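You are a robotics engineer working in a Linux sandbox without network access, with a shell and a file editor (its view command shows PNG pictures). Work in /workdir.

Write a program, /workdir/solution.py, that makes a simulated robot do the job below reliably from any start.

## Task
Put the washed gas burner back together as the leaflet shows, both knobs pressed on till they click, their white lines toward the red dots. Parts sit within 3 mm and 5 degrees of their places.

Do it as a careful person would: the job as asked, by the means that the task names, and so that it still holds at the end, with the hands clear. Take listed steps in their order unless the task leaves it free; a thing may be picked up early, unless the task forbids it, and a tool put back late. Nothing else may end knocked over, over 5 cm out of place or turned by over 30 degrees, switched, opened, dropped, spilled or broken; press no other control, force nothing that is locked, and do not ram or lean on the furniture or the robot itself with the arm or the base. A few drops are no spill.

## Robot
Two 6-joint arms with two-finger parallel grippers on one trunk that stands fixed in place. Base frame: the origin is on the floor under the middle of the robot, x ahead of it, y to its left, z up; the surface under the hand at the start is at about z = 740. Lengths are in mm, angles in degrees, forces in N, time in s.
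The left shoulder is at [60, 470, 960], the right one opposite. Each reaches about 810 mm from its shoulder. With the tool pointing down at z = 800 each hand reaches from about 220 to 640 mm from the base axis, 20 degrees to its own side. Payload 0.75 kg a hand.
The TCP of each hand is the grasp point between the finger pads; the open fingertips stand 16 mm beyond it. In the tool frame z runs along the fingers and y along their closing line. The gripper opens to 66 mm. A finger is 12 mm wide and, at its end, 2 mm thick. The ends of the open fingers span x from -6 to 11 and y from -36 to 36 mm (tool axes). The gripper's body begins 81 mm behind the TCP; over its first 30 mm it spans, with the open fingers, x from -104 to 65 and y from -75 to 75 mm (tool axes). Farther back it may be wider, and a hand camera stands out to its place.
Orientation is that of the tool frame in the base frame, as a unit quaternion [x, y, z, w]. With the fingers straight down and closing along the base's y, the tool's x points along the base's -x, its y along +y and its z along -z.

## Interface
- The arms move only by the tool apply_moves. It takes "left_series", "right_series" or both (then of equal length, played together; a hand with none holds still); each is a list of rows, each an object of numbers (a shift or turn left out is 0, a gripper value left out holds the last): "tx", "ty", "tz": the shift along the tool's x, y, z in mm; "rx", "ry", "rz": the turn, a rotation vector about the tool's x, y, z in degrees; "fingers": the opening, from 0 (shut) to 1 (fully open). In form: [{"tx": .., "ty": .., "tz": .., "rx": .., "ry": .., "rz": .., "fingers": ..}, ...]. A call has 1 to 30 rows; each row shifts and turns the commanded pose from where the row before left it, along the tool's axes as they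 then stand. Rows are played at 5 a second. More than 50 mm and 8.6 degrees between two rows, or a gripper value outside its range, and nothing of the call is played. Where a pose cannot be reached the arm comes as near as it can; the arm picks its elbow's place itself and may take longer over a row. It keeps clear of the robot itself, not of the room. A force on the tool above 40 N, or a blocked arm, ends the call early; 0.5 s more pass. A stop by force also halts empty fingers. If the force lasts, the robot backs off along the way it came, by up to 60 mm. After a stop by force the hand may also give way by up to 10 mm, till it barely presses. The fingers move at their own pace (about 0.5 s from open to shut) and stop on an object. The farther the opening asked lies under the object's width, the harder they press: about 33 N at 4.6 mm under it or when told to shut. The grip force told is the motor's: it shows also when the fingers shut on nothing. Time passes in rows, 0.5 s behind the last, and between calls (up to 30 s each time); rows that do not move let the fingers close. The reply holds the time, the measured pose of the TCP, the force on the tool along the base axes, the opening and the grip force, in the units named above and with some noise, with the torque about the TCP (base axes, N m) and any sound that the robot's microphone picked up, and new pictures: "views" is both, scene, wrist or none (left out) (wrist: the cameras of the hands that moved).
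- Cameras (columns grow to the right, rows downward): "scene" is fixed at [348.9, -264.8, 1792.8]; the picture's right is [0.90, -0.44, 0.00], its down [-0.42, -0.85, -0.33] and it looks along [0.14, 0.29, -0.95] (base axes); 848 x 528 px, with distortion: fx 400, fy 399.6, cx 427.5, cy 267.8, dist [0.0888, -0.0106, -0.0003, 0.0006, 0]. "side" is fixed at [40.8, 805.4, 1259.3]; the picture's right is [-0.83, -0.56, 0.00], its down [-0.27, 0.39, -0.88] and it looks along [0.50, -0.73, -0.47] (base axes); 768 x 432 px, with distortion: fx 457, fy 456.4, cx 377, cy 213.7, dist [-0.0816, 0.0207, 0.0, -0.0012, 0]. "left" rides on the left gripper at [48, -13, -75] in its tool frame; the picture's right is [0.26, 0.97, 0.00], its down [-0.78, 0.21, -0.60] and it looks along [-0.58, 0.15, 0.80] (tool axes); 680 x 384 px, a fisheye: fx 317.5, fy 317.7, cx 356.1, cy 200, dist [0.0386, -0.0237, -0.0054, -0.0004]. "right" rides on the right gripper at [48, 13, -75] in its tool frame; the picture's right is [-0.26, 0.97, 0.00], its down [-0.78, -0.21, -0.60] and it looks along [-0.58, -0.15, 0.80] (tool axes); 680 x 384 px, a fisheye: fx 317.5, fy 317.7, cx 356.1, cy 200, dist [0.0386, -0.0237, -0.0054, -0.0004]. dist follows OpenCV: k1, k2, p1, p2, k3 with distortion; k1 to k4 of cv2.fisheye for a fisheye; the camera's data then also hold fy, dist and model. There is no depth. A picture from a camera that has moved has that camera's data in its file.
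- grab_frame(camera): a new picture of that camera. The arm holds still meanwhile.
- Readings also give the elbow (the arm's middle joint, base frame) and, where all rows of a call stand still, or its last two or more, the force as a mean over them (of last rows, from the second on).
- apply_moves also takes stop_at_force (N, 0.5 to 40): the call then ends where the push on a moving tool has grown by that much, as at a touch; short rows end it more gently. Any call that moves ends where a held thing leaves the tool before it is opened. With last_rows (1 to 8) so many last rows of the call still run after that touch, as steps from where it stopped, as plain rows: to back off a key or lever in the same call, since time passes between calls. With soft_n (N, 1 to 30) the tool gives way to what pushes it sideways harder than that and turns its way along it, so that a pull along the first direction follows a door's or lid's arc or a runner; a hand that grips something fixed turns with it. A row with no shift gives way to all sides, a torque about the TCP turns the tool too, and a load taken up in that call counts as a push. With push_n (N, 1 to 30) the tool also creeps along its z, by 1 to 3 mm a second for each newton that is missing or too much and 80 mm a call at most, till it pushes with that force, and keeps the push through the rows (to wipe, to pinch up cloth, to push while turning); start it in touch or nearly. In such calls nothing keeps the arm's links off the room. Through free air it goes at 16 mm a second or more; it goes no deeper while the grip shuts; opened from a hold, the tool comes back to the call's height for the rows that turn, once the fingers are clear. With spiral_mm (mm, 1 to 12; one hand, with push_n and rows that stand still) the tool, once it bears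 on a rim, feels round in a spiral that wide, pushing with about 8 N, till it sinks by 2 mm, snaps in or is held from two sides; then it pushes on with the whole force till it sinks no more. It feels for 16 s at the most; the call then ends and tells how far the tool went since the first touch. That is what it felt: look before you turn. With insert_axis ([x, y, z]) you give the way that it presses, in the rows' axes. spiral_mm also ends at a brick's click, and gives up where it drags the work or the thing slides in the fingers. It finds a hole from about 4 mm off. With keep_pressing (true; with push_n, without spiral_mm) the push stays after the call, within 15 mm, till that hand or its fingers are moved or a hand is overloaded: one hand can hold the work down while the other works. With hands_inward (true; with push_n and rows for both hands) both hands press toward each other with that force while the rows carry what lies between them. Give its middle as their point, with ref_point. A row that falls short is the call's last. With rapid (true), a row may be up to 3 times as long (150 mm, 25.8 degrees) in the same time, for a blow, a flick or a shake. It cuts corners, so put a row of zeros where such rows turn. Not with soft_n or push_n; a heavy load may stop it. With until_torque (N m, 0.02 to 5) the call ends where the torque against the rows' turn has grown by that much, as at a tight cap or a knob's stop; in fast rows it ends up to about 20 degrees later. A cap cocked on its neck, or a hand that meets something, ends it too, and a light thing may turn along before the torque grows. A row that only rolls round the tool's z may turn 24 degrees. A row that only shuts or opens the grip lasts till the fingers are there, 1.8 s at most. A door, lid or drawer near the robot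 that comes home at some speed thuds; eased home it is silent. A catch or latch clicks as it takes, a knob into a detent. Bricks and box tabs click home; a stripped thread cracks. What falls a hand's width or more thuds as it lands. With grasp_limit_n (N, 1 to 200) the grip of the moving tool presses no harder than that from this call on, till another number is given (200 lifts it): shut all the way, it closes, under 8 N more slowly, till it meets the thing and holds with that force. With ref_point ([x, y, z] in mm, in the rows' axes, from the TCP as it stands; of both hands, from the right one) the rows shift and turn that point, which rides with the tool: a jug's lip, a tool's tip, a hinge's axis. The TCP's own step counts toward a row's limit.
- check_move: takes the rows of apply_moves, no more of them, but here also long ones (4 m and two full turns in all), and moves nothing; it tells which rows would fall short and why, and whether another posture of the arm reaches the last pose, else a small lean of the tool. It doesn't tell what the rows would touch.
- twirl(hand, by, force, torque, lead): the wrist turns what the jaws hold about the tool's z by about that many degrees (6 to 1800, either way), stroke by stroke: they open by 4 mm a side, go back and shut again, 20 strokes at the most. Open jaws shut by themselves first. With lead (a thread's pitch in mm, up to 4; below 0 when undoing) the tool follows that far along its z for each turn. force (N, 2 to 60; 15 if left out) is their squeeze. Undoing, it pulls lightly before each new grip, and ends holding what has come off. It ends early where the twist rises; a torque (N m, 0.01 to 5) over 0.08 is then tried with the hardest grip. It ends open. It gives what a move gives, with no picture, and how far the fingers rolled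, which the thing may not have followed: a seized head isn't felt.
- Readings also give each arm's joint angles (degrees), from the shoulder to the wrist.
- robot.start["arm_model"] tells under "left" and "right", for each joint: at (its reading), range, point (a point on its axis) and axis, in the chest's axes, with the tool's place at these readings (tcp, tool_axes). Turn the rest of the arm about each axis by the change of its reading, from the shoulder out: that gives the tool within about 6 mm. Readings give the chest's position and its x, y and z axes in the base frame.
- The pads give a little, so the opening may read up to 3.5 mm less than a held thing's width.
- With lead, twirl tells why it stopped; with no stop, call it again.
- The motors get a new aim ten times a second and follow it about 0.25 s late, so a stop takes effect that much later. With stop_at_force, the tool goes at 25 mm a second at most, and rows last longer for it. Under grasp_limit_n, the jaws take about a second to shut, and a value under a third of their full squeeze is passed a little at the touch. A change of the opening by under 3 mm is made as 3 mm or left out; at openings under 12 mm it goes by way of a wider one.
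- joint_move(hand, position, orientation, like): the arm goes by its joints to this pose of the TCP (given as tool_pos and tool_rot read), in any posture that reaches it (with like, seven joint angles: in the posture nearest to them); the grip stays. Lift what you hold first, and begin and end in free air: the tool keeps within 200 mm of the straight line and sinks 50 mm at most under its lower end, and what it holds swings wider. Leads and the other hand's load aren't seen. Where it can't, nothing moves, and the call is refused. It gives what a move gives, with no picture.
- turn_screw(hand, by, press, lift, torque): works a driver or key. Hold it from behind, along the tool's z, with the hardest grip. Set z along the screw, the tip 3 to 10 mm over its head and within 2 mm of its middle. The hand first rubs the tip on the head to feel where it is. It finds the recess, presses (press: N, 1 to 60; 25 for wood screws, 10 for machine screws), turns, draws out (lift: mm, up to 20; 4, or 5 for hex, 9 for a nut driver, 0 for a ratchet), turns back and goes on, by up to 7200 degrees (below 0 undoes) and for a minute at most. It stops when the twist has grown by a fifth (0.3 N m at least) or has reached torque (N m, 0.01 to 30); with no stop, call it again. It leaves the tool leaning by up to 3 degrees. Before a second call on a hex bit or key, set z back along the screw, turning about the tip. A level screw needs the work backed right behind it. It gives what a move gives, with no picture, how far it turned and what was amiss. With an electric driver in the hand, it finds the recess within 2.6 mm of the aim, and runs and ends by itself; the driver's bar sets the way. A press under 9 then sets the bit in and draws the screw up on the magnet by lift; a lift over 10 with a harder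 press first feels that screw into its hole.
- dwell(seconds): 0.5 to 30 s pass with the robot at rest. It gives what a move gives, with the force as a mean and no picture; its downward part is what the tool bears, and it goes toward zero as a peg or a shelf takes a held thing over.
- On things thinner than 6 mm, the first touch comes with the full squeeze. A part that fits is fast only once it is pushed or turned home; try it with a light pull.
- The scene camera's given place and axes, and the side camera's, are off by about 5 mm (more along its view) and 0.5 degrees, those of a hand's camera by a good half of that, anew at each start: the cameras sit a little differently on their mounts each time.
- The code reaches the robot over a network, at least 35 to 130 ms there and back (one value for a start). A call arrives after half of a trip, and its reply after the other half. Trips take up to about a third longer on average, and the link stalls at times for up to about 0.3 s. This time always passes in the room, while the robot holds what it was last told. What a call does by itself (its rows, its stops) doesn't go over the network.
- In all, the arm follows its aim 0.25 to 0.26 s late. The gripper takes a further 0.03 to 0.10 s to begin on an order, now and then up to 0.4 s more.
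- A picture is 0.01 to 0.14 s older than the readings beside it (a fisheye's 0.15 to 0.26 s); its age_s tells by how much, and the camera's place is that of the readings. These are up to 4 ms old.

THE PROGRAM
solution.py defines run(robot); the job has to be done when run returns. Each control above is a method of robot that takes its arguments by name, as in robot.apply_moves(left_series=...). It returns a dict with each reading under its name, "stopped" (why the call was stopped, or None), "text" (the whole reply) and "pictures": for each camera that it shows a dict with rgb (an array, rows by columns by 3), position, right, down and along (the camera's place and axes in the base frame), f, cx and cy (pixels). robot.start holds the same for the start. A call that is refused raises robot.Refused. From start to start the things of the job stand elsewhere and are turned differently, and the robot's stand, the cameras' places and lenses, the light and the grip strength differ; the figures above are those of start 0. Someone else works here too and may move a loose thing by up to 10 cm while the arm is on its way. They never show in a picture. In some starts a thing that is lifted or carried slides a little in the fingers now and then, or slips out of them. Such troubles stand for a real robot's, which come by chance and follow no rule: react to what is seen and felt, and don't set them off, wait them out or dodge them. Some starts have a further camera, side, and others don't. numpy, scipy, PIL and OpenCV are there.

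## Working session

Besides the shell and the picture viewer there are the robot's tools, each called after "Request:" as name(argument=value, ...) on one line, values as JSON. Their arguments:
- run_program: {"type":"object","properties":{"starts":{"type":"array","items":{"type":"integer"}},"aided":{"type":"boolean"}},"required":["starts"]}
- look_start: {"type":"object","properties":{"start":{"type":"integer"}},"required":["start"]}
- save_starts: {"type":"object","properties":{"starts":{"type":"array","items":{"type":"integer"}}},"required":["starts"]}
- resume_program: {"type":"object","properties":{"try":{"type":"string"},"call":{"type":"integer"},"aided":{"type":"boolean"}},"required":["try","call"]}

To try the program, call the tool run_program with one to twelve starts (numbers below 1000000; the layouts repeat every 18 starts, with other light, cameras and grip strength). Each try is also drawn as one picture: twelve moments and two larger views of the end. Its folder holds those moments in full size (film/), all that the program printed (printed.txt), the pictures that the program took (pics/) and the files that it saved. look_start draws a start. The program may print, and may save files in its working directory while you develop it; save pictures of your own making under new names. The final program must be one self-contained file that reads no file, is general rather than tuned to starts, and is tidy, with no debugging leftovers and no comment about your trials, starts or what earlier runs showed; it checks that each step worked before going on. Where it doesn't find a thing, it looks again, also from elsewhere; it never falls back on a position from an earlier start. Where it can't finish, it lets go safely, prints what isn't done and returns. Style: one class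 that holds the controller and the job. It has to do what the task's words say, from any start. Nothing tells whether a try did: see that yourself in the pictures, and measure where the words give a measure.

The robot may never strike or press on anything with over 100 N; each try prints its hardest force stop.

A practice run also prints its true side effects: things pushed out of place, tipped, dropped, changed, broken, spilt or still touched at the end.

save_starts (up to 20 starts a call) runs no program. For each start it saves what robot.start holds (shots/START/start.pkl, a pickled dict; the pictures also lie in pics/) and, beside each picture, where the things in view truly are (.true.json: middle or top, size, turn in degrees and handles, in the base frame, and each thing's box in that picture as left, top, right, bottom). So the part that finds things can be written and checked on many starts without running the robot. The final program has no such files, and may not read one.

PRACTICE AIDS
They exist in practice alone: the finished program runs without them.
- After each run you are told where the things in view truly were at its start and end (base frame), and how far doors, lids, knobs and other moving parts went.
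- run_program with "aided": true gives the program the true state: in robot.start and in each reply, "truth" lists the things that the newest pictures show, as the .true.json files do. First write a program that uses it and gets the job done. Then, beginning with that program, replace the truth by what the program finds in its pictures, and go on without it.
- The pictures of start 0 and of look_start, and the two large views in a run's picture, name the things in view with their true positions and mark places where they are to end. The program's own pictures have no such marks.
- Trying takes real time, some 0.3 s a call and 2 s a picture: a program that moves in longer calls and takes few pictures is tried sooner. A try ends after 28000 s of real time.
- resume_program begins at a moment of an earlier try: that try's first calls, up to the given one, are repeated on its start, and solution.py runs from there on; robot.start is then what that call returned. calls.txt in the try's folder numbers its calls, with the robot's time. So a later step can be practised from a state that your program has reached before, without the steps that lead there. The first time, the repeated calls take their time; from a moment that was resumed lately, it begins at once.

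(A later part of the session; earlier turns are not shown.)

```bash
cd /workdir; cat src/c_vision.py; cat dev/t_plan.py; cat dev/build.py; cat dev/tail.py
```

```text
# ----------------------------------------------------------------------------------------- vision

BLUR = 0.4         # pixels by which all edges of a thing may seem to lie too far in or out
ROUGHNESS = 0.25   # mm by which a shape may differ from its thing; nearby, that is many pixels


def camera_pose(shot):
    pose = shift(shot['position'])
    left, _, right = np.linalg.svd(np.array([shot['right'], shot['down'], shot['along']]).T)
    pose[:3, :3] = left @ right
    return pose


def develop(shot, pose):
    """A picture ready for measuring, with its colours balanced and the camera's pose."""
    rgb = shot['rgb'].astype(np.float32)
    plain = rgb[(rgb.min(2) > 25) & (rgb.max(2) < 245)][::7]
    rgb /= np.median(plain / plain.mean(1, keepdims=True), 0)
    rgb = cv2.GaussianBlur(rgb, (0, 0), 0.6)
    free = np.zeros(rgb.shape[:2], np.uint8)
    free[4:-4, 4:-4] = 1
    fisheye = shot.get('model') == 'fisheye'
    if fisheye:
        rows, columns = np.indices(free.shape)
        free[np.hypot(columns - shot['cx'], rows - shot['cy']) > shot['f']] = 0
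    return Record(rgb=rgb, tones=tones(rgb), free=free, pose=pose, fisheye=fisheye,
                  focal=np.array([shot['f'], shot.get('fy', shot['f'])]),
                  centre=np.array([shot['cx'], shot['cy']]),
                  bend=[float(k) for k in shot.get('dist', np.zeros(5))])


def tones(rgb):
    """For each look, a measure that is high on things of that look."""
    red, green, blue = np.moveaxis(rgb, -1, 0)
    total = np.maximum(red + green + blue, 0) + 45
    brass = 3 * (0.6 * red + 0.4 * green - blue) / total
    dark = -np.log(total + 30) - np.minimum(brass, 0.35)
    steel = -3 * np.minimum(brass, 0.4)
    return dict(dark=dark, white=-dark, brass=brass, steel=steel, cream=-0.7 * steel - 0.7 * dark,
                red=4 * (red - green) / total)


def project(picture, points):
    """The pixels of points that are given in the camera's axes."""
    x, y, z = np.moveaxis(points, -1, 0)
    k = picture.bend
    if picture.fisheye:
        radius = np.sqrt(x * x + y * y) + 1e-9
        angle = np.arctan2(radius, z)
        s = angle * angle
        scale = angle * (1 + s * (k[0] + s * (k[1] + s * (k[2] + s * k[3])))) / radius
        u, v = x * scale, y * scale
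    else:
        z = np.maximum(z, 1)
        x, y = x / z, y / z
        s = np.minimum(x * x + y * y, 2.5)
        scale = 1 + s * (k[0] + s * (k[1] + s * k[4]))
        u = x * scale + 2 * k[2] * x * y + k[3] * (s + 2 * x * x)
        v = y * scale + 2 * k[3] * x * y + k[2] * (s + 2 * y * y)
    return np.stack([u, v], -1) * picture.focal + picture.centre


def pixel(image, uv):
    column, row = np.moveaxis((uv + 0.5).astype(np.int32), -1, 0)
    return image[np.clip(row, 0, image.shape[0] - 1), np.clip(column, 0, image.shape[1] - 1)]


def mask_fingers(picture, mount, opening):
    """Takes what the fingers cover out of a hand's picture."""
    covered = np.zeros_like(picture.free)
    levels = np.union1d(FINGER[:, 0], np.arange(-70, 16, 14))
    sections = np.array([np.interp(levels, FINGER[:, 0], column) for column in FINGER.T]).T
    for side, k, part in product((1, -1), range(len(levels) - 1), range(4)):
        corners = [(x, side * (opening / 2 + y0 + (y1 - y0) * share / 4), z)
                   for z, x0, x1, y0, y1 in sections[k:k + 2]
                   for x, share in product((x0, x1), (part, part + 1))]
        uv = project(picture, apply(np.linalg.inv(mount), np.array(corners)))
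        cv2.fillConvexPoly(covered, cv2.convexHull(np.round(uv).astype(np.int32)), 1)
    picture.free[cv2.dilate(covered, np.ones((7, 7), np.uint8)) > 0] = 0


def without(picture, points):
    """A copy of a picture with that taken out which these closely set points cover."""
    local, free = apply(np.linalg.inv(picture.pose), points), picture.free.copy()
    local = local[local[:, 2] > 20]
    radii = 3.5 * picture.focal[0] / np.linalg.norm(local, axis=1) + 1.5
    for (u, v), radius in zip(project(picture, local), radii):
        cv2.circle(free, (round(u), round(v)), int(radius), 0, -1)
    return Record(**{**vars(picture), 'free': free})


def hides(mesh, eye, points, slack=0.0):
    """Which of the points the mesh hides from the eye."""
    corners, rays = mesh.points - eye, points - eye
    middle = corners.mean(0)
    radius = np.linalg.norm(corners - middle, axis=1).max()
    near = np.linalg.norm(np.cross(unit(rays), middle), axis=1) < radius
    if near.any():
        depth = np.sum(mesh.normals * corners[mesh.quads[:, 0]], 1)
        quads, rays = corners[mesh.quads[depth < 0]], rays[near]
        walls = np.cross(quads, np.roll(quads, -1, 1))
        hit = rays @ mesh.normals[depth < 0].T < depth[depth < 0] - slack
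        for k in range(4):
            hit &= rays @ walls[:, k].T <= 0
        near[near] = hit.any(1)
    return near


def outline(picture, shape, pose, spacing=3.0, others=(), folds=False):
    """Points on the outline of a shape at a pose, with the way outward at each of them.

    The others are pairs of a shape and its pose. Points that they hide are left out, and so are
    those that have something of the same look behind them. From close by, a dark thing's gloss
    also shows its folds, the sharp edges within its outline.
    """
    eye, step = between(pose, picture.pose)[:3, 3], spacing / picture.focal[0]
    found = []
    for index, mesh in enumerate(shape):
        if mesh.look:
            front = np.sum(mesh.normals * (eye - mesh.points[mesh.quads[:, 0]]), 1) > 0
            fronts = front[mesh.edges[:, 2:]].sum(1)
            shown = (fronts == 1) | (fronts == 2) & mesh.sharp & (folds and mesh.look == 'dark')
            edges, looks = mesh.edges[shown], np.where(fronts[shown] == 1, mesh.look, 'fold')
            a, b = mesh.points[np.where(front[edges[:, 2:3]], edges[:, :2], edges[:, 1::-1]).T]
            lengths = np.linalg.norm(unit(a - eye) - unit(b - eye), axis=1)
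            ends = np.cumsum(lengths)
            along = np.arange(step / 2, lengths.sum(), step)
            k = np.minimum(np.searchsorted(ends, along), len(ends) - 1)
            points = b[k] + (a - b)[k] * ((ends[k] - along) / lengths[k])[:, None]
            outward = unit(np.cross((b - a)[k], eye - points))
            found.append((points, outward, np.full(len(k), index), looks[k]))
    points, outward, meshes, looks = map(np.concatenate, zip(*found))
    grain = (np.linalg.norm(points - eye, axis=1) * (looks != 'fold'))[:, None] / picture.focal[0]
    keep = np.ones(len(points), bool)
    for things, at, margins in [(shape, pose, (1.2,)), *((*other, (1.2, 5)) for other in others)]:
        into = between(at, pose)
        own_eye = apply(into, eye[None])[0]
        for mesh, margin in product(things, margins):
            alike = (looks == mesh.look)[:, None]
            if margin < 2 or alike.any():
                rays = apply(into, points + outward * grain * margin) - own_eye
                keep &= ~hides(mesh, own_eye, own_eye + rays * np.where(alike, 3, 1), 0.3)
    return subset(Record(points=points, outward=outward, meshes=meshes, looks=looks), keep)


def subset(samples, keep):
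    return Record(**{name: values[keep] for name, values in vars(samples).items()})


def contrast(picture, samples, poses, probe):
    """How each outline point stands out at each of many poses, from -1 to 1; NaN where unseen."""
    views = between(picture.pose, poses)
    inner, outer = (project(picture, apply(views, samples.points + way * samples.outward))
                    for way in (-probe, probe))
    result = np.zeros(inner.shape[:2], np.float32)
    for look in set(samples.looks):
        own, tone = samples.looks == look, picture.tones[look]
        result[:, own] = pixel(tone, inner[:, own]) - pixel(tone, outer[:, own])
    seen = pixel(picture.free, inner) & pixel(picture.free, outer)
    return np.where(seen, np.clip(result / 0.35, -1, 1), np.nan)


def agreement(contrasts):
    """The mean contrast of an outline, lowered where much of it is unseen."""
    seen = np.isfinite(contrasts).sum(1)
    return np.nansum(contrasts, 1) / (0.7 * seen + 0.3 * contrasts.shape[1] + 1e-9)


def nearest_edges(picture, uv, normals, looks, reach):
    """How far along each normal the best edge lies, in pixels, its slope, and how it suits the look."""
    offsets = np.arange(-reach - 3, reach + 3.01, 0.25)
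    lines = (uv[:, None] + normals[:, None] * offsets[:, None]).astype(np.float32)
    across = (normals[:, None, ::-1] * (0.8, -0.8)).astype(np.float32)
    rgb = sum(cv2.remap(picture.rgb, lines + k * across, None, cv2.INTER_CUBIC)
              for k in (-1, 0, 1)) / 3
    tone, offsets = tones(rgb), offsets[10:-10]

    def at(values, k):
        return values[:, 10 + k:values.shape[1] - 10 + k]

    def drop(look):
        return at(tone[look], -5) - at(tone[look], 5)

    slope = np.linalg.norm(at(rgb, -3) - at(rgb, 3), axis=2)
    slope /= 0.577 * rgb.sum(2).mean(1, keepdims=True) + 25
    behind, inside = at(tone['brass'], 7), np.maximum(at(tone['brass'], -5), at(tone['brass'], -10))
    gates = dict(dark=0.25 + 0.75 * ramp(drop('dark'), -0.03, 0.08),
                 brass=ramp(behind, 0.65, 0.35) * (0.3 + 0.7 * ramp(inside - behind, 0, 0.2)),
                 red=ramp(drop('red'), 0, 0.16), white=ramp(drop('white'), 0, 0.2),
                 cream=0.1 + 0.9 * ramp(drop('cream') + drop('white'), -0.05, 0.15),
                 steel=0.5 + 0.5 * ramp(drop('steel'), -0.06, 0.18), fold=0.6)
    gate = sum(values * (looks == look)[:, None] for look, values in gates.items())
    merit = np.sqrt(np.minimum(slope, 0.35)) * gate * np.exp(-0.5 * (offsets / reach) ** 2)
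    merit = merit[:, 1:-1] * (slope[:, 1:-1] >= slope[:, :-2]) * (slope[:, 1:-1] > slope[:, 2:])
    i, j = np.arange(len(uv)), merit.argmax(1) + 1
    before, peak, after = slope[i, j - 1], slope[i, j], slope[i, j + 1]
    fine = np.clip(0.5 * (before - after) / (before - 2 * peak + after - 1e-9), -1, 1)
    return offsets[j] + 0.25 * fine, peak * (merit.max(1) > 0), gate[i, j]


def flow(picture, pose, points):
    """The pixels of a thing's points, and how they move with each component of a twist."""
    poses = between(picture.pose, pose) @ twist(1e-2 * np.vstack([np.zeros(6), np.eye(6)]))
    uv = project(picture, apply(poses, points))
    return uv[0], np.moveaxis(uv[1:] - uv[0], 0, -1) / 1e-2


def fit(picture, shape, expected, cov, start=None, others=(), reaches=(5, 3, 2, 1.5), folds=False):
    """The pose that best agrees both with the picture and with what was expected.

    Blur may swell or shrink the whole outline, so that counts for nothing. The quality is the
    share of the visible outline that lies on an edge.
    """
    pose, prior = expected if start is None else start, np.linalg.inv(cov)
    for reach in reaches:
        samples = outline(picture, shape, pose, 3, others, folds)
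        uv, motion = flow(picture, pose, samples.points)
        keep = pixel(picture.free, uv) > 0
        if keep.sum() < 8:
            return Record(pose=expected, cov=cov, quality=0.0, support=0.0, count=0)
        samples, uv, motion = subset(samples, keep), uv[keep], motion[keep]
        sight = samples.points - between(pose, picture.pose)[:3, 3]
        tangents = unit((motion[..., :3] @ np.cross(sight, samples.outward)[..., None])[..., 0])
        normals = tangents[:, ::-1] * (1, -1)
        rates = (normals[:, None] @ motion)[:, 0]
        way = np.sign(np.sum(rates[:, :3] * samples.outward, 1))[:, None]
        coarse = np.hypot(1, ROUGHNESS * picture.focal[0] / np.linalg.norm(sight, axis=1))[:, None]
        normals, rates = normals * way * coarse, rates * way / coarse
        offsets, slopes, suits = nearest_edges(picture, uv, normals, samples.looks, reach)
        misses, away, strength = offsets, untwist(between(expected, pose)), slopes * suits
        for _ in range(6):
            weights = ramp(strength, 0.03, 0.15) / (1 + (misses / (0.3 * reach)) ** 2) ** 2
            swell = weights / (weights.sum() + BLUR ** -2)
            weighted = (rates - swell @ rates) * weights[:, None]
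            info = weighted.T @ rates
            step = np.linalg.solve(info + prior, weighted.T @ offsets - prior @ away)
            misses = offsets - rates @ step
            misses -= swell @ misses
        pose = pose @ twist(step)
    good = (np.abs(misses) < 1) & (strength > 0.05)
    return Record(pose=pose, cov=np.linalg.inv(info + prior), quality=good.mean(), count=len(good),
                  support=np.mean((np.abs(misses) < 1) & (slopes > 0.05)),
                  uv=uv + normals * (rates @ step)[:, None], good=good,  #D
                  info=info, pull=rates.T @ (weights * misses))


def match_marks(picture, shape, expected, cov, start, others=()):
    """Moves a pose so that each separate mark of the shape lands on its match nearby."""
    pose, prior = start, np.linalg.inv(cov)
    for span in (14, 7):
        samples = outline(picture, shape, pose, 2, others)
        uv, motion = flow(picture, pose, samples.points)
        normals = 1.5 * unit((motion[..., :3] @ samples.outward[..., None])[..., 0])
        moves = np.array(list(product(range(-span, span + 1), repeat=2)))
        marks = []
        for mesh in set(samples.meshes):
            own = (samples.meshes == mesh) & (pixel(picture.free, uv) > 0)
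            if own.sum() >= 8 and np.linalg.norm(normals[own].mean(0)) < 0.5:
                tone, moved = picture.tones[shape[mesh].look], uv[own] + moves[:, None]
                steps = pixel(tone, moved - normals[own]) - pixel(tone, moved + normals[own])
                merit = np.clip(steps, -0.3, 0.3).mean(1)
                if merit.max() > 0.08:
                    marks.append(np.r_[samples.points[own].mean(0), moves[merit.argmax()]])
        if len(marks) < 2:
            break
        centres, moves = np.hsplit(np.array(marks), [3])
        seen = flow(picture, pose, centres)[0] + moves
        for scale in (10, 8, 6, 4, 3, 2, 2):
            uv, motion = flow(picture, pose, centres)
            rates = motion.reshape(-1, 6)
            weights = np.repeat(1 / (1 + np.sum((seen - uv) ** 2, 1) / scale ** 2), 2)
            pull = rates.T @ (weights * (seen - uv).ravel()) - prior @ untwist(between(expected, pose))
            pose = pose @ twist(np.linalg.solve(rates.T @ (rates * weights[:, None]) + prior, pull))
    return pose


def scan(picture, shape, stances, centre, extent, step, count=4):
    """The best places for a shape within a rectangle, as pairs of agreement and pose.

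    A stance is the shape's pose at x = y = 0, which gives its height and how it is turned.
    """
    axes = (np.arange(c - e, c + e + 1, step) for c, e in zip(centre, extent))
    spots = np.stack(np.meshgrid(*axes, [stances[0][2, 3]]), -1).reshape(-1, 3)
    uv = project(picture, apply(np.linalg.inv(picture.pose), spots))
    spots = spots[np.all((uv > -30) & (uv < np.array(picture.free.shape[::-1]) + 30), 1)]
    cells = np.round(unit(spots - picture.pose[:3, 3]) / 0.2) @ (1, 100, 0)
    size = np.ptp(np.vstack([mesh.points for mesh in shape]), axis=0).max()
    found = []
    for cell, stance in product(np.unique(cells), stances):
        poses = shift(spots[cells == cell] * (1, 1, 0)) @ stance
        middle = shift(*spots[cells == cell].mean(0)[:2], 0) @ stance
        grain = np.linalg.norm((middle - picture.pose)[:3, 3]) / picture.focal[0]
        samples = outline(picture, shape, middle, max(1.5, size / grain / 80))
        probe = max(0.8 * step, 1.2 * grain)
        for used, kept in ((11, max(40, len(poses) // 12)), (90, 12)):
            some = subset(samples, np.s_[::len(samples.points) // used + 1])
            merit = agreement(contrast(picture, some, poses, probe))
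            best = np.argsort(-merit)[:kept]
            poses = poses[best]
        found += zip(merit[best], poses)
    places = []
    for merit, pose in sorted(found, key=lambda place: -place[0])[:400]:
        if all(np.linalg.norm((pose - other)[:2, 3]) > 0.4 * size for _, other in places):
            places.append((merit, pose))
    return places[:count]


def guesses(picture, shape, expected, cov, others=()):
    """The three of many poses drawn by cov at which a shape stands out best in the picture."""
    random = np.random.default_rng(0)
    draws = random.multivariate_normal(np.zeros(6), cov, 3000)
    samples = outline(picture, shape, expected, 2, others)
    samples = subset(samples, np.s_[::len(samples.points) // 150 + 1])
    size = np.ptp(shape[0].points, axis=0).max()
    for share, kept in ((0.35, 60), (0.15, 60), (0, 3)):
        contrasts = contrast(picture, samples, expected @ twist(draws), 0.5 + share * size / 8)
        draws = draws[np.argsort(-agreement(contrasts))[:kept]]
        if share:
            scatter = random.multivariate_normal(np.zeros(6), cov, 25 * kept)
            draws = np.repeat(draws, 25, 0) + share * scatter
    return expected @ twist(draws)


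def hunt(picture, shape, expected, cov, others=()):
    """Like fit, for a thing that may be far off."""
    results = [fit(picture, shape, expected, cov, start, others)
               for start in [expected, *guesses(picture, shape, expected, cov, others)]]
    return max(results, key=lambda result: result.quality * result.count ** 0.25)


def read_line(picture, pose, others):
    """By how much a knob is turned from a pose, going by its white line; None if none shows."""
    poses = pose @ turn('z', np.arange(0, 360, 2))
    merits = agreement(contrast(picture, outline(picture, KNOB_LINE, pose, 1), poses, 1))
    if merits.max() < 0.5:
        return None
    cov = spread([1, 1, 0.1, 0.1, 0.1, 10])
    line = fit(picture, KNOB_LINE, poses[merits.argmax()], cov, None, others, (3, 2, 1.5))
    return heading(between(pose, line.pose)) if line.quality > 0.5 else None
from lib import *
import sys
class R: pass
def world(i):
    r=R(); r.start=load(i); J=BurnerJob(r); B,TH=true_things(truth(i)); J.state[24:]=*B[:3,3],heading(B)
    s=r.start['pictures']['scene']; J._find_fixtures(develop(s,camera_pose(s)))
    tr=[t for t in truth(i) if 'tray' in t['name']]
    if len(tr)==2: J.trays=[shift(*t['centre'][:2],740)@turn('z',t['yaw']+90) for t in tr]
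    J.parts=[Record(kind=k,pose=T,home=T,seat=None,dropped=False,touched=False,known=True,clicked=False,line_seen=True,inspected=True,spurned=np.zeros((2,k.grasps[...,0,0].size))) for k,T in TH]
    return J
def gname(k,g):
    h=k.holds[g//len(k.spins)]; c=(h.tool@PAD)[:3,3]
    return '%d'%round(float(tilt(h.tool@turn('x',180))))+(('e' if h.width>10 else 'f')+'%d'%round(c[2])+('^' if h.tool[2,0]>0.05 else '') if k is PRONG else '')
def simulate(J,part,seat):
    k=part.kind; txt=''
    for n in range(9):
        try: m=J._plan(part,seat)
        except Setback as e:
            txt+='FAIL'; part.pose=J.base@seat; break
        if n==0: txt+='(%.1f)'%m.cost
        act=m.act.__name__
        if act in('_put','_set_down'):
            m.arm.held=None; part.pose=m.pose
            if act=='_put': break
            txt+='_'
        else:
            arm=m.arm
            if act=="_pick": part.pose=m.pose
            for a in J.arms: a.held=None
            arm.held=part; part.grasp=m.grasp; part.grip=np.linalg.inv(k.grasps.reshape(-1,4,4)[m.grasp])
            txt+=('>' if act=='_pass' else '')+arm.name[0].upper()+gname(k,m.grasp)
    for a in J.arms: a.held=None
    part.seat=seat
    return txt
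if __name__=='__main__':
  tables={}
  for i in map(int,sys.argv[1:]) if len(sys.argv)>1 else range(18):
    J=world(i); J.pass_tables=tables; out=[]; t=time.time()
    for k,seat in STEPS:
        if not [p for p in J.parts if p.kind is k and p.seat is None]: continue
        out.append(k.name.split()[-1][:2]+simulate(J,J._choose(k,seat),seat))
    print(i,'%.0fs'%(time.time()-t),' '.join(out),flush=True)
import sys,glob,re
mode=sys.argv[1] if len(sys.argv)>1 else 'dev'
parts=[open(f).read().strip('\n') for f in sorted(glob.glob('/workdir/src/[a-e]_*.py'))]
s='\n\n\n'.join(parts)+'\n'
if mode=='final':
    s=''.join(l for l in s.splitlines(True) if not l.rstrip().endswith('#D'))
else:
    s+='\n\n'+open('/workdir/dev/tail.py').read()
    for a in sys.argv[2:]:
        s+='\n'+(open(a).read() if a.endswith('.py') else a)+'\n'
open('/workdir/solution.py','w').write(s)
compile(s,'solution.py','exec'); print(mode,len(s.splitlines()),'lines')
import pickle, time, traceback, os
np.set_printoptions(precision=2, suppress=True, linewidth=200)
NOTES = open('notes.txt', 'w', buffering=1) if os.path.basename(os.getcwd()) != 'workdir' else None
LIMIT = 2100
class Log:
    def __init__(s): s.f = open('log.pks', 'wb')
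    def append(s, x): pickle.dump(x, s.f); s.f.flush()
class Proxy:
    def __init__(s, robot):
        s._t = None; s._r = robot; s.start = robot.start; s.Refused = robot.Refused; s.log = Log(); s.n = 0; s.clock = 0
        s._keep('start', None, robot.start)
    def _keep(s, name, kw, r):
        r = dict(r)
        r['pictures'] = {c: {k: (cv2.imencode('.png', v)[1] if k == 'rgb' else v) for k, v in p.items()} for c, p in (r.get('pictures') or {}).items()}
        s.log.append((name, kw, r)); s.clock = r.get('clock', s.clock); s.truth = r.get("truth") if r["pictures"] else getattr(s, "_t", None); s._t = s.truth
    def __getattr__(s, name):
        def call(**kw):
            s.n += 1
            if s.clock > LIMIT: raise TimeoutError('dev limit')
            try:
                r = getattr(s._r, name)(**kw)
            except s.Refused as e:
                s.log.append((name, kw, {'refused': str(e)})); say('REFUSED', name, e); raise
            s._keep(name, kw, r)
            ex = [l for l in r['text'].split('\n') if l and not l.split(':')[0].startswith(('left_', 'right_', 'left joints allow', 'right joints allow', 'chest', 'clock', 'truth', 'taken', 'stops so far'))]
            if ex: say('   !!', ex)
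            return r
        return call
PROXY = None
def say(*a):
    NOTES.write('%4d %5.0f ' % (PROXY.n, PROXY.clock) + ' '.join(('%.2f' % x if isinstance(x, float) else str(x)) for x in a) + '\n')
def checkpoint(job, name):
    d = {k: v for k, v in vars(job).items() if k != 'robot'}; d['pass_tables'] = {}
    CHECK[name] = (PROXY.n, freeze(d)); say('checkpoint', name)
CHECK = {}
KINDS = dict(BOWL=BOWL, TUBE=TUBE, HEAD=HEAD, RING=RING, CROWN=CROWN, CAP=CAP, PRONG=PRONG, KNOB=KNOB)
def freeze(d):
    import io
    class P(pickle.Pickler):
        def persistent_id(s, o):
            for n, k in KINDS.items():
                if o is k: return n
    f = io.BytesIO(); P(f).dump(d); return f.getvalue()
def thaw(b):
    import io
    class U(pickle.Unpickler):
        def persistent_load(s, n): return KINDS[n]
    return U(io.BytesIO(b)).load()
plain_run = run
main = plain_run
def run(robot):
    global PROXY
    PROXY = Proxy(robot)
    try:
        main(PROXY)
    except Exception:
        say(traceback.format_exc()); print(traceback.format_exc()[-700:])
    finally:
        pickle.dump(CHECK, open('check.pkl', 'wb')); say('cpu', time.process_time())
```

```bash
cd /workdir; cat dev/s dev/n; cat dev/puts.py; grep -n "MOVE\|SETBACK\|inserted" runs/029_start1003/notes.txt | tail -50
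```

```text
#!/bin/bash
# compact summary of a run's notes; optional 2nd arg: extra pattern
for d in /workdir/runs/${1}*; do echo "== $(basename $d)"
grep -E "TESTDROP|TRUTH|FAILED|SETBACK|checkpoint|REFUSED|heard|Error${2:+|$2}" $d/notes.txt | grep -v "test drop" | sed "s/  */ /g; s/, 'stops so far[^']*'//" | cut -c1-140 | awk '{if ($3=="checkpoint") {printf "[cp %s @%s] ", $4, $2} else print}'; echo; done
#!/bin/bash
# dev/n RUN [from to]
d=$(ls -d /workdir/runs/${1} /workdir/runs/${1}_* 2>/dev/null | tail -1); grep -v "^ *File\|^    [a-z~^]\| move \|!! \['stops so far[^']*'\]" $d/notes.txt | awk -v a=${2:-0} -v b=${3:-99999} '$1>=a && $1<=b' | sed 's/  */ /g' | cut -c1-170
from replay import *
import sys,re
rows=[]
for run in sys.argv[1:]:
  for d in sorted(glob.glob(f'/workdir/runs/{run}_*')):
    name=d.split('/')[-1]
    try: L=runlog(name)
    except Exception as e: continue
    notes=[l.split(None,2) for l in open(d+'/notes.txt') if re.match(r' *\d+ +\d+ ',l)]
    cur=None
    for x in notes:
        n=int(x[0]); s=x[2]
        if s.startswith('MOVE'):
            m=re.match(r'MOVE (.*) (_\w+) (\w+) (\S+) (\d+)',s)
            cur=dict(run=name,kind=m[1],act=m[2],hand=m[3],cost=float(m[4]),grasp=int(m[5]),n=n,tries=0,felt=0,q=None,ok=False,first=None); rows.append(cur)
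        if cur is None: continue
        if s.startswith('inserted') or s.startswith('closed'):
            cur['tries']+=1
            if cur['q'] is None:
                cur['q']=np.delete(L[n][2][cur['hand']+'_joint angles'],2)*JOINT_SIGNS[cur['hand']]
        if s.startswith('felt'): cur['felt']+=1
        if s.startswith('checkpoint'): cur['ok']=True; cur=None
pickle.dump(rows,open('/tmp/puts.pkl','wb'))
184: 162   342 inserted 0 [0. 0.] [-0.23 -0.49  0.39 -0.42  0.1   0.16] False
196: 170   355 MOVE mixer tube _pick left 4.22 144 20.00 q [ -6.35  44.17  66.22 -20.08  69.83 -80.1 ]
212: 185   372 MOVE mixer tube _put left 3.77 144 20.00 q [-18.68  35.83  90.43  11.5   31.72 -27.  ]
224: 195   386 inserted 0 [0. 0.] [ 1.24  0.15 10.69 -0.18 -0.53 -0.16] False
238: 207   396 inserted 1 [-0.75  0.5 ] [-0.77 -0.21  0.78  0.15  0.54 -0.14] False
250: 214   404 MOVE burner head _pick left 1.79 45 35.00 q [-45.58  25.43  86.86  -0.49  84.86  -5.8 ]
267: 230   419 MOVE burner head _put left 1.44 45 35.00 q [-43.16  38.57  84.35  -4.58  88.78  -9.4 ]
290: 252   445 inserted 0 [0. 0.] [-1.18  0.67 -1.03  0.23  0.12  0.07] False
303: 262   466 MOVE flame ring _pick right 2.98 163 20.00 q [34.91 26.31 90.81 -1.9  82.3  -3.5 ]
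318: 277   485 MOVE flame ring _put right 2.56 163 20.00 q [ 40.01  29.99 102.93 -21.69  57.42 130.  ]
330: 288   502 inserted 0 [0. 0.] [ 0.03 -0.27  1.9   0.48  0.04 -0.31] False
344: 295   513 MOVE burner crown _pick right 3.44 148 20.00 q [11.67 34.83 82.53 -3.11 81.61 -6.5 ]
359: 309   529 MOVE burner crown _put right 3.00 148 20.00 q [  0.94  19.49 119.86  31.41  33.09 -83.2 ]
377: 325   546 inserted 0 [0. 0.] [ 0.85  1.07 -0.41  0.09 -0.12  0.11] False
391: 332   555 MOVE burner cap _pick right 3.80 167 20.00 q [16.21 28.84 90.    1.6  65.18 16.8 ]
407: 347   571 MOVE burner cap _put right 3.80 167 20.00 q [ 22.78  25.31 112.11 -27.9   28.21  61.8 ]
422: 360   586 inserted 0 [0. 0.] [ 1.37  0.49 -0.52  0.11 -0.21  0.31] False
435: 367   605 MOVE pan prong _pick right 5.07 168 38.00 q [ 38.49  23.46  92.69 -28.31  60.81  93.  ]
464: 396   639 MOVE pan prong _put right 2.51 168 38.00 q [ 26.11  23.98 116.29 -73.3   18.1  -85.4 ]
482: 414   670 inserted 0 [0. 0.] [-0.52  1.19  0.66  0.75  0.   -0.51] False
496: 422   684 MOVE pan prong _pick right 0.09 4 0.00 q [ 26.65  14.91 106.05 -29.41  51.93  85.1 ]
533: 459   720 MOVE pan prong _put right 0.01 4 0.00 q [  7.81  32.03  89.48  -2.2   57.68 -79.5 ]
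550: 474   737 inserted 0 [0. 0.] [-0.38  0.54  1.32 -0.04 -0.25 -0.45] False
562: 481   748 MOVE pan prong _pick right 16.38 68 35.00 q [ -2.49  17.65 101.66  24.51  43.39 -56.6 ]
593: 512   780 MOVE pan prong _put right 9.63 68 35.00 q [ 18.69  47.39  60.48 -34.61  84.69 116.7 ]
601: 519   795 inserted 0 [0. 0.] [-0.61  0.09 17.8   0.31  0.93  0.01] False
605: 521   797 MOVE pan prong _pass left 19.06 158 90.00 q [ 33.11 -15.09 115.09  -0.09  79.69   0.1 ]
607: 522   800 SETBACK the right arm was halted (stopped in row 6 (right hand): the force on the tool passed its limit at 40 N (the readings are from after the stop); the commanded pose is now the measured one)
608: 522   800 MOVE pan prong _pass left 19.20 173 90.00 q [ 33.11 -15.09 115.09  -0.09  79.69   0.1 ]
610: 523   801 SETBACK the right arm was halted (stopped in row 5 (right hand): the force on the tool passed its limit at 40 N (the readings are from after the stop); the commanded pose is now the measured one)
611: 523   801 MOVE pan prong _pass left 19.23 17 75.00 q [ 33.11 -15.09 115.09  -0.09  79.69   0.1 ]
613: 524   803 SETBACK the right arm was halted (stopped in row 4 (right hand): the force on the tool passed its limit at 40 N (the readings are from after the stop); the commanded pose is now the measured one)
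614: 524   803 MOVE pan prong _pass left 19.28 178 90.00 q [ 33.11 -15.09 115.09  -0.09  79.69   0.1 ]
616: 525   804 SETBACK the right arm was halted (stopped in row 4 (right hand): the force on the tool passed its limit at 40 N (the readings are from after the stop); the commanded pose is now the measured one)
617: 525   804 MOVE pan prong _pass left 19.62 34 75.00 q [ 33.11 -15.09 115.09  -0.09  79.69   0.1 ]
619: 526   805 SETBACK the right arm was halted (stopped in row 3 (right hand): the force on the tool passed its limit at 40 N (the readings are from after the stop); the commanded pose is now the measured one)
620: 526   805 MOVE pan prong _pass left 19.75 163 90.00 q [ 33.11 -15.09 115.09  -0.09  79.69   0.1 ]
622: 527   807 SETBACK the right arm was halted (stopped in row 4 (right hand): the force on the tool passed its limit at 40 N (the readings are from after the stop); the commanded pose is now the measured one)
623: 527   807 MOVE pan prong _pass left 20.26 39 110.00 q [ 33.11 -15.09 115.09  -0.09  79.69   0.1 ]
625: 528   808 SETBACK the right arm was halted (stopped in row 4 (right hand): the force on the tool passed its limit at 40 N (the readings are from after the stop); the commanded pose is now the measured one)
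626: 528   808 MOVE pan prong _pass left 20.66 19 110.00 q [ 33.11 -15.09 115.09  -0.09  79.69   0.1 ]
628: 529   810 SETBACK the right arm was halted (stopped in row 4 (right hand): the force on the tool passed its limit at 40 N (the readings are from after the stop); the commanded pose is now the measured one)
629: 529   810 MOVE pan prong _pass left 21.39 12 110.00 q [ 33.11 -15.09 115.09  -0.09  79.69   0.1 ]
631: 530   811 SETBACK the right arm was halted (stopped in row 4 (right hand): the force on the tool passed its limit at 40 N (the readings are from after the stop); the commanded pose is now the measured one)
632: 530   811 MOVE pan prong _pass left 21.69 142 120.00 q [ 33.11 -15.09 115.09  -0.09  79.69   0.1 ]
634: 531   812 SETBACK the right arm was halted (stopped in row 4 (right hand): the force on the tool passed its limit at 40 N (the readings are from after the stop); the commanded pose is now the measured one)
635: 531   812 MOVE pan prong _pass left 21.81 213 90.00 q [ 33.11 -15.09 115.09  -0.09  79.69   0.1 ]
637: 532   814 SETBACK the right arm was halted (stopped in row 5 (right hand): the force on the tool passed its limit at 40 N (the readings are from after the stop); the commanded pose is now the measured one)
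638: 532   814 MOVE pan prong _pass left 21.90 221 90.00 q [ 33.11 -15.09 115.09  -0.09  79.69   0.1 ]
640: 533   815 SETBACK the right arm was halted (stopped in row 4 (right hand): the force on the tool passed its limit at 40 N (the readings are from after the stop); the commanded pose is now the measured one)
```

```bash
cd /workdir; sed -n 560,660p runs/029_start1003/notes.txt | cut -c1-220; ls runs/029_start1003 runs/029_start1003/film
```

```text
 481   748 tray 0.99 136 [-1.86  0.78]
 481   748 measure pan prong 0.92 104 [ 579.75 -415.76  744.19] -92.60 2.29 [-1.75  0.21  0.12]
 481   748 MOVE pan prong _pick right 16.38 68 35.00 q [ -2.49  17.65 101.66  24.51  43.39 -56.6 ]
 483   757    move right 38 miss [ 0.07 -0.38  0.19] dq [-0.05  0.1  -0.21  0.01  0.2  -0.05] mid [-0.22 -0.05  0.32  0.14 -0.24  0.06]
 484   757 measure pan prong 0.92 102 [ 579.97 -416.94  744.52] -89.67 1.81 [ 0.22 -1.18  0.33]
 485   759    move right 3 miss [ 0.25  0.21 -0.36] dq [-0.1   0.13 -0.31  0.36  0.12 -0.13] mid [-0.2  -0.09  0.4   0.14 -0.32  0.07]
 486   760    creep [-0.16 19.34 26.22] stalled 0.00 push -2.70
 487   760    creep [-0.3  18.26 24.2 ] stalled 0.00 push -2.10
 488   761    creep [-0.22 15.98 22.27] stalled 0.00 push -2.40
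 489   762    creep [-0.93 14.75 19.32] stalled 0.00 push -2.10
 490   762    creep [-0.36 13.35 18.57] stalled 0.83 push -1.40
 491   763    creep [ 0.01 10.72 16.56] stalled 0.00 push -0.90
 492   764    creep [-0.55 10.15 13.79] stalled 0.00 push -2.80
 493   765    creep [ 0.36  8.77 13.69] stalled 1.64 push -1.70
 494   766    creep [-0.4   6.38 10.4 ] stalled 0.00 push -2.00
 495   766    creep [ 0.26  5.61 10.06] stalled 1.89 push 0.00
 496   767    creep [1.12 4.15 8.57] stalled 1.78 push -0.20
 497   768    creep [0.52 2.93 5.7 ] stalled 0.25 push -0.20
 498   769    creep [-0.49  1.64  2.8 ] stalled 0.00 push -0.60
 499   769    creep [0.44 0.29 2.31] stalled 1.19 push 0.40
 500   770    creep [ 0.32 -0.77  0.92] stalled 0.59 push 0.70
 501   772 closed 8.80 8.70
 502   772    creep [ -0.28  -0.06 -17.94] stalled 2.90 push -3.90
 503   773    creep [ -0.57   0.11 -17.81] stalled 5.72 push -6.90
 504   774    creep [ -0.57   0.5  -15.53] stalled 5.30 push -7.00
 505   775    creep [ -0.72  -0.02 -12.6 ] stalled 3.90 push -7.50
 506   775    creep [ -0.72   0.39 -10.69] stalled 4.04 push -6.40
 507   776    creep [-0.64  0.2  -8.11] stalled 3.16 push -6.80
 508   777    creep [-0.85  0.25 -5.09] stalled 1.63 push -7.60
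 509   778    creep [-0.53  0.41 -2.62] stalled 0.93 push -8.00
 510   778    creep [1.76 0.22 1.25] stalled 0.00 push -7.00
 511   780    move right 3 miss [-0.66 -0.26 -4.35] dq [-0.08  0.25  0.32  0.22 -0.41 -0.06] mid [-0.16 -0.14  0.52  0.14 -0.37  0.13]
 512   780 held 0.92 0.93 241 [ 0.56  0.    0.14  0.13  0.93 -0.44] opening 8.80
 512   780 MOVE pan prong _put right 9.63 68 35.00 q [ 18.69  47.39  60.48 -34.61  84.69 116.7 ]
 514   791    move right 47 miss [-0.31  0.01 -1.16] dq [ 0.02  0.57 -1.05 -0.01  0.93  0.21] mid [-0.16 -0.24  0.4   0.14 -0.21  0.13]
 515   791 base right 0.47 15 [ 0.06  0.09  0.06  0.01 -0.01  0.  ]
 515   791 held 0.68 0.90 238 [ 2.54  0.25  1.08 -0.33 -1.64  0.13] opening 8.70
 516   793    move right 3 miss [ 1.29  0.46 -0.49] dq [-0.14  1.89 -3.7   0.35  1.92 -0.1 ] mid [-0.17 -0.47  0.64  0.14 -0.45  0.05]
 517   794    creep [-2.21 -2.37 11.66] stalled 0.00 push -3.80
 518   795    creep [-1.95 -2.11 13.57] stalled 5.86 push -6.20
 519   795    creep [-0.48 -0.39 19.8 ] stalled 18.21 push -2.90
 519   795 inserted 0 [0. 0.] [-0.61  0.09 17.8   0.31  0.93  0.01] False
 520   797    move right 5 miss [ 7.38  8.22 30.46] dq [ 0.16 -0.2  -4.1  -0.49 -0.26  0.16] mid [-0.17 -0.71  0.88  0.   -0.69  0.09]
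 521   797 base right 0.71 31 [-0.    0.08  0.01  0.01  0.    0.01]
 521   797 held 0.28 0.86 179 [ -0.54  -0.04   0.2   -0.79 -12.39  -0.4 ] opening 8.70
 521   797 MOVE pan prong _pass left 19.06 158 90.00 q [ 33.11 -15.09 115.09  -0.09  79.69   0.1 ]
 522   800    !! ['stopped in row 6 (right hand): the force on the tool passed its limit at 40 N (the readings are from after the stop); the commanded pose is now the measured one']
 522   800 SETBACK the right arm was halted (stopped in row 6 (right hand): the force on the tool passed its limit at 40 N (the readings are from after the stop); the commanded pose is now the measured one)
 522   800 MOVE pan prong _pass left 19.20 173 90.00 q [ 33.11 -15.09 115.09  -0.09  79.69   0.1 ]
 523   801    !! ['stopped in row 5 (right hand): the force on the tool passed its limit at 40 N (the readings are from after the stop); the commanded pose is now the measured one']
 523   801 SETBACK the right arm was halted (stopped in row 5 (right hand): the force on the tool passed its limit at 40 N (the readings are from after the stop); the commanded pose is now the measured one)
 523   801 MOVE pan prong _pass left 19.23 17 75.00 q [ 33.11 -15.09 115.09  -0.09  79.69   0.1 ]
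 524   803    !! ['stopped in row 4 (right hand): the force on the tool passed its limit at 40 N (the readings are from after the stop); the commanded pose is now the measured one']
 524   803 SETBACK the right arm was halted (stopped in row 4 (right hand): the force on the tool passed its limit at 40 N (the readings are from after the stop); the commanded pose is now the measured one)
 524   803 MOVE pan prong _pass left 19.28 178 90.00 q [ 33.11 -15.09 115.09  -0.09  79.69   0.1 ]
 525   804    !! ['stopped in row 4 (right hand): the force on the tool passed its limit at 40 N (the readings are from after the stop); the commanded pose is now the measured one']
 525   804 SETBACK the right arm was halted (stopped in row 4 (right hand): the force on the tool passed its limit at 40 N (the readings are from after the stop); the commanded pose is now the measured one)
 525   804 MOVE pan prong _pass left 19.62 34 75.00 q [ 33.11 -15.09 115.09  -0.09  79.69   0.1 ]
 526   805    !! ['stopped in row 3 (right hand): the force on the tool passed its limit at 40 N (the readings are from after the stop); the commanded pose is now the measured one']
 526   805 SETBACK the right arm was halted (stopped in row 3 (right hand): the force on the tool passed its limit at 40 N (the readings are from after the stop); the commanded pose is now the measured one)
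 526   805 MOVE pan prong _pass left 19.75 163 90.00 q [ 33.11 -15.09 115.09  -0.09  79.69   0.1 ]
 527   807    !! ['stopped in row 4 (right hand): the force on the tool passed its limit at 40 N (the readings are from after the stop); the commanded pose is now the measured one']
 527   807 SETBACK the right arm was halted (stopped in row 4 (right hand): the force on the tool passed its limit at 40 N (the readings are from after the stop); the commanded pose is now the measured one)
 527   807 MOVE pan prong _pass left 20.26 39 110.00 q [ 33.11 -15.09 115.09  -0.09  79.69   0.1 ]
 528   808    !! ['stopped in row 4 (right hand): the force on the tool passed its limit at 40 N (the readings are from after the stop); the commanded pose is now the measured one']
 528   808 SETBACK the right arm was halted (stopped in row 4 (right hand): the force on the tool passed its limit at 40 N (the readings are from after the stop); the commanded pose is now the measured one)
 528   808 MOVE pan prong _pass left 20.66 19 110.00 q [ 33.11 -15.09 115.09  -0.09  79.69   0.1 ]
 529   810    !! ['stopped in row 4 (right hand): the force on the tool passed its limit at 40 N (the readings are from after the stop); the commanded pose is now the measured one']
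 529   810 SETBACK the right arm was halted (stopped in row 4 (right hand): the force on the tool passed its limit at 40 N (the readings are from after the stop); the commanded pose is now the measured one)
 529   810 MOVE pan prong _pass left 21.39 12 110.00 q [ 33.11 -15.09 115.09  -0.09  79.69   0.1 ]
 530   811    !! ['stopped in row 4 (right hand): the force on the tool passed its limit at 40 N (the readings are from after the stop); the commanded pose is now the measured one']
 530   811 SETBACK the right arm was halted (stopped in row 4 (right hand): the force on the tool passed its limit at 40 N (the readings are from after the stop); the commanded pose is now the measured one)
 530   811 MOVE pan prong _pass left 21.69 142 120.00 q [ 33.11 -15.09 115.09  -0.09  79.69   0.1 ]
 531   812    !! ['stopped in row 4 (right hand): the force on the tool passed its limit at 40 N (the readings are from after the stop); the commanded pose is now the measured one']
 531   812 SETBACK the right arm was halted (stopped in row 4 (right hand): the force on the tool passed its limit at 40 N (the readings are from after the stop); the commanded pose is now the measured one)
 531   812 MOVE pan prong _pass left 21.81 213 90.00 q [ 33.11 -15.09 115.09  -0.09  79.69   0.1 ]
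 532   814    !! ['stopped in row 5 (right hand): the force on the tool passed its limit at 40 N (the readings are from after the stop); the commanded pose is now the measured one']
 532   814 SETBACK the right arm was halted (stopped in row 5 (right hand): the force on the tool passed its limit at 40 N (the readings are from after the stop); the commanded pose is now the measured one)
 532   814 MOVE pan prong _pass left 21.90 221 90.00 q [ 33.11 -15.09 115.09  -0.09  79.69   0.1 ]
 533   815    !! ['stopped in row 4 (right hand): the force on the tool passed its limit at 40 N (the readings are from after the stop); the commanded pose is now the measured one']
 533   815 SETBACK the right arm was halted (stopped in row 4 (right hand): the force on the tool passed its limit at 40 N (the readings are from after the stop); the commanded pose is now the measured one)
 534   822    !! ['stopped in row 6 (right hand): the force on the tool passed its limit at 40 N (the readings are from after the stop); the commanded pose is now the measured one']
 535   824    !! ['stopped in row 5 (right hand): the force on the tool passed its limit at 40 N (the readings are from after the stop); the commanded pose is now the measured one']
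 536   825    !! ['stopped in row 5 (right hand): the force on the tool passed its limit at 40 N (the readings are from after the stop); the commanded pose is now the measured one']
 536   825 cpu 67.75
runs/029_start1003:
calls.txt
check.pkl
film
film.png
log.pks
notes.txt
pics
printed.txt
solution.py

runs/029_start1003/film:
00_0s.png
01_19s.png
02_67s.png
03_96s.png
04_130s.png
05_196s.png
06_254s.png
07_361s.png
08_449s.png
09_555s.png
10_767s.png
11_825s.png
```

```bash
cd /workdir/dev; time python t_plan.py 2>&1 | tee /tmp/plan_v11.txt
```

```text
Traceback (most recent call last):
  File "/workdir/dev/t_plan.py", line 41, in <module>
    out.append(k.name.split()[-1][:2]+simulate(J,J._choose(k,seat),seat))
                                      ~~~~~~~~^^^^^^^^^^^^^^^^^^^^^^^^^^
  File "/workdir/dev/t_plan.py", line 17, in simulate
    try: m=J._plan(part,seat)
           ~~~~~~~^^^^^^^^^^^
  File "<string>", line 1591, in _plan
AttributeError: 'types.SimpleNamespace' object has no attribute 'hold'
real	0m18.909s
user	0m17.588s
sys	0m1.418s
```

```bash
cd /workdir/dev; sed -i 's/arm.held=part; part.grasp=m.grasp;/arm.held=part; part.hold=k.holds[m.grasp\/\/len(k.spins)]; part.grasp=m.grasp;/' t_plan.py; (time python t_plan.py 2>&1 | tee /tmp/plan_v11.txt) 2>&1
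```

```text
0 21s bo(4.9)L28 tu(3.7)L28 tu(7.2)L28 he(1.9)L35 ri(6.9)R42 cr(5.8)R48 ca(6.4)R48 pr(6.1)R50e40 pr(1.3)R28f42 pr(17.3)R35f81^>L75e40^ pr(15.2)R38e40^>L120f10>R50e40 kn(1.4)L10 kn(2.5)L0
1 11s bo(4.9)L28 tu(3.1)L10 tu(6.6)L10 he(1.2)L10 ri(5.6)R42 cr(5.4)R48 ca(6.7)R48 pr(4.8)R44e40 pr(0.9)R20f42 pr(15.9)R10f81>L75e40^ pr(14.0)R28f62>L120f10>R50e40 kn(0.9)L0 kn(1.3)L0
2 11s bo(7.0)L28 tu(8.3)L48 tu(12.9)L42 he(4.5)L48 ri(3.1)R28 cr(3.7)R35 ca(4.3)R28 pr(5.3)R38e40^ pr(0.5)R10f42 pr(24.0)R45e59^>L56e33^ pr(15.4)R38e40^>L120f10>R44e40 kn(7.1)L28 kn(5.1)L10
3 11s bo(5.0)L28 tu(4.0)L28 tu(3.7)L28 he(1.8)L35 ri(3.7)R20 cr(3.7)R28 ca(7.5)R35 pr(5.4)R38e40^ pr(0.4)R10f42 pr(20.0)R0f85>L75f62>R150f10>L44e40 pr(12.1)R10f62>L120f10>R38e40^ kn(3.3)L10 kn(1.1)L0
4 12s bo(4.9)L28 tu(2.8)L10 tu(3.2)L10 he(1.1)L10 ri(5.7)R48 cr(6.0)R48 ca(9.7)R54 pr(6.0)R50e40 pr(1.3)R28f42 pr(20.3)R28f62>L75f85^>R150f10^>L10f42^ pr(15.8)R38e40^>L120f10>R56e40 kn(0.9)L0 kn(0.9)L0
5 10s bo(5.0)L28 tu(3.9)L28 tu(3.7)L28 he(2.0)L35 ri(3.8)R35 cr(3.8)R35 ca(6.5)R28 pr(5.0)R38e40^ pr(0.4)R10f42 pr(20.5)R20f62>L90f85>R150f10>L44e40 pr(13.2)R28f62>L120f10>R44e40 kn(2.7)L20 kn(0.9)L0
6 11s bo(5.0)L28 tu(4.6)L35 tu(5.3)L28 he(2.5)L42 ri(3.1)R20 cr(3.5)R20 ca(3.8)R20 pr(6.0)R38e40^ pr(0.1)R0f42 pr(15.0)R35f81 pr(12.1)R10f62>L120f10>R38e40^ kn(3.4)L20 kn(1.1)L0
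7 12s bo(5.0)L28 tu(2.8)L10 tu(2.7)L10 he(1.1)L10 ri(5.0)R42 cr(7.0)R48 ca(6.1)R48 pr(5.8)R50e40 pr(1.2)R20f42 pr(19.2)R20f62>L90f85^>R150f10^>L10f42^ pr(14.2)R35f81^>L75e40^ kn(0.9)L0 kn(0.9)L0
8 11s bo(4.9)L28 tu(3.2)L20 tu(4.0)L35 he(1.7)L35 ri(4.2)R35 cr(4.3)R35 ca(4.6)R42 pr(6.1)R44e40 pr(0.6)R10f42 pr(16.7)R20f85^>L62e40^ pr(12.6)R20f62>L120f10>R50e40 kn(1.1)L0 kn(0.9)L0
9 11s bo(4.9)L28 tu(4.5)L35 tu(7.4)L28 he(2.1)L35 ri(2.5)R0 cr(2.9)R10 ca(3.2)R10 pr(3.5)R20f42^ pr(0.1)R0f42 pr(11.9)R35f81 pr(3.4)R10f42^ kn(4.1)L20 kn(1.1)L0
10 10s bo(4.9)L28 tu(4.2)L28 tu(4.5)L35 he(1.9)L35 ri(2.9)R20 cr(3.7)R10 ca(3.8)R20 pr(6.6)R38e40^ pr(0.1)R0f42 pr(14.3)R35f81 pr(12.1)R10f62>L120f10>R38e40^ kn(2.8)L20 kn(0.9)L0
11 8s bo(5.0)L28 tu(4.4)L35 tu(4.0)L28 he(2.6)L35 ri(7.7)R54 cr(7.7)R54 ca(8.2)R54 pr(7.8)R56e40 pr(1.5)R35f42 pr(18.4)R35f81^>L75e40^ pr(16.5)R38e40^>L120f10>R56e40 kn(3.0)L10 kn(2.7)L0
12 12s bo(4.9)L28 tu(3.0)L10 tu(3.1)L20 he(1.1)L10 ri(4.4)L35 cr(5.4)R48 ca(5.5)R48 pr(5.0)R44e40 pr(1.0)R20f42 pr(16.2)R10f81^>L75e40^ pr(14.4)R28f62>L120f10>R56e40 kn(0.9)L0 kn(1.4)L10
13 11s bo(4.9)L28 tu(4.5)L35 tu(4.5)L20 he(1.9)L35 ri(2.9)R20 cr(3.5)R20 ca(3.9)R20 pr(6.1)R38e40^ pr(0.1)R0f42 pr(15.4)R35f81 pr(12.3)R10f62>L120f10>R38e40^ kn(4.0)L20 kn(1.1)L0
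14 13s bo(5.0)L28 tu(2.8)L0 tu(5.4)L10 he(0.4)L0 ri(4.4)L35 cr(5.5)R48 ca(5.7)R48 pr(4.8)R44e40 pr(1.1)R20f42 pr(17.7)R20f62>L180f10>R90f85^>L20f42 pr(14.1)R35f81>L75e40^ kn(0.9)L0 kn(0.9)L0
15 13s bo(4.9)L28 tu(2.9)L20 tu(2.9)L10 he(1.2)L10 ri(4.0)R35 cr(4.1)R35 ca(8.3)R35 pr(5.4)R44e40 pr(0.4)R10f42 pr(19.9)R0f85>L90f62>R150f10^>L10f42^ pr(12.3)R20f62>L120f10>R44e40 kn(1.2)L0 kn(1.2)L0
16 13s bo(4.9)L28 tu(2.9)L10 tu(5.9)L10 he(1.2)L10 ri(4.4)R35 cr(4.2)R35 ca(5.0)R28 pr(5.4)R38e40^ pr(0.4)R10f42 pr(11.3)R42f85>L42f42 pr(12.3)R20f62>L120f10>R44e40 kn(1.1)L0 kn(1.2)L0
17 12s bo(4.9)L28 tu(4.5)L35 tu(4.3)L35 he(2.1)L35 ri(3.0)R20 cr(3.5)R28 ca(9.0)R10 pr(5.7)R38e40^ pr(0.1)R0f42 pr(20.1)R0f85>L75f62>R150f10>L44e40 pr(13.1)R10f62>L120f10>R38e40^ kn(3.6)L20 kn(1.1)L0

real	3m41.259s
user	3m34.264s
sys	0m3.045s
```

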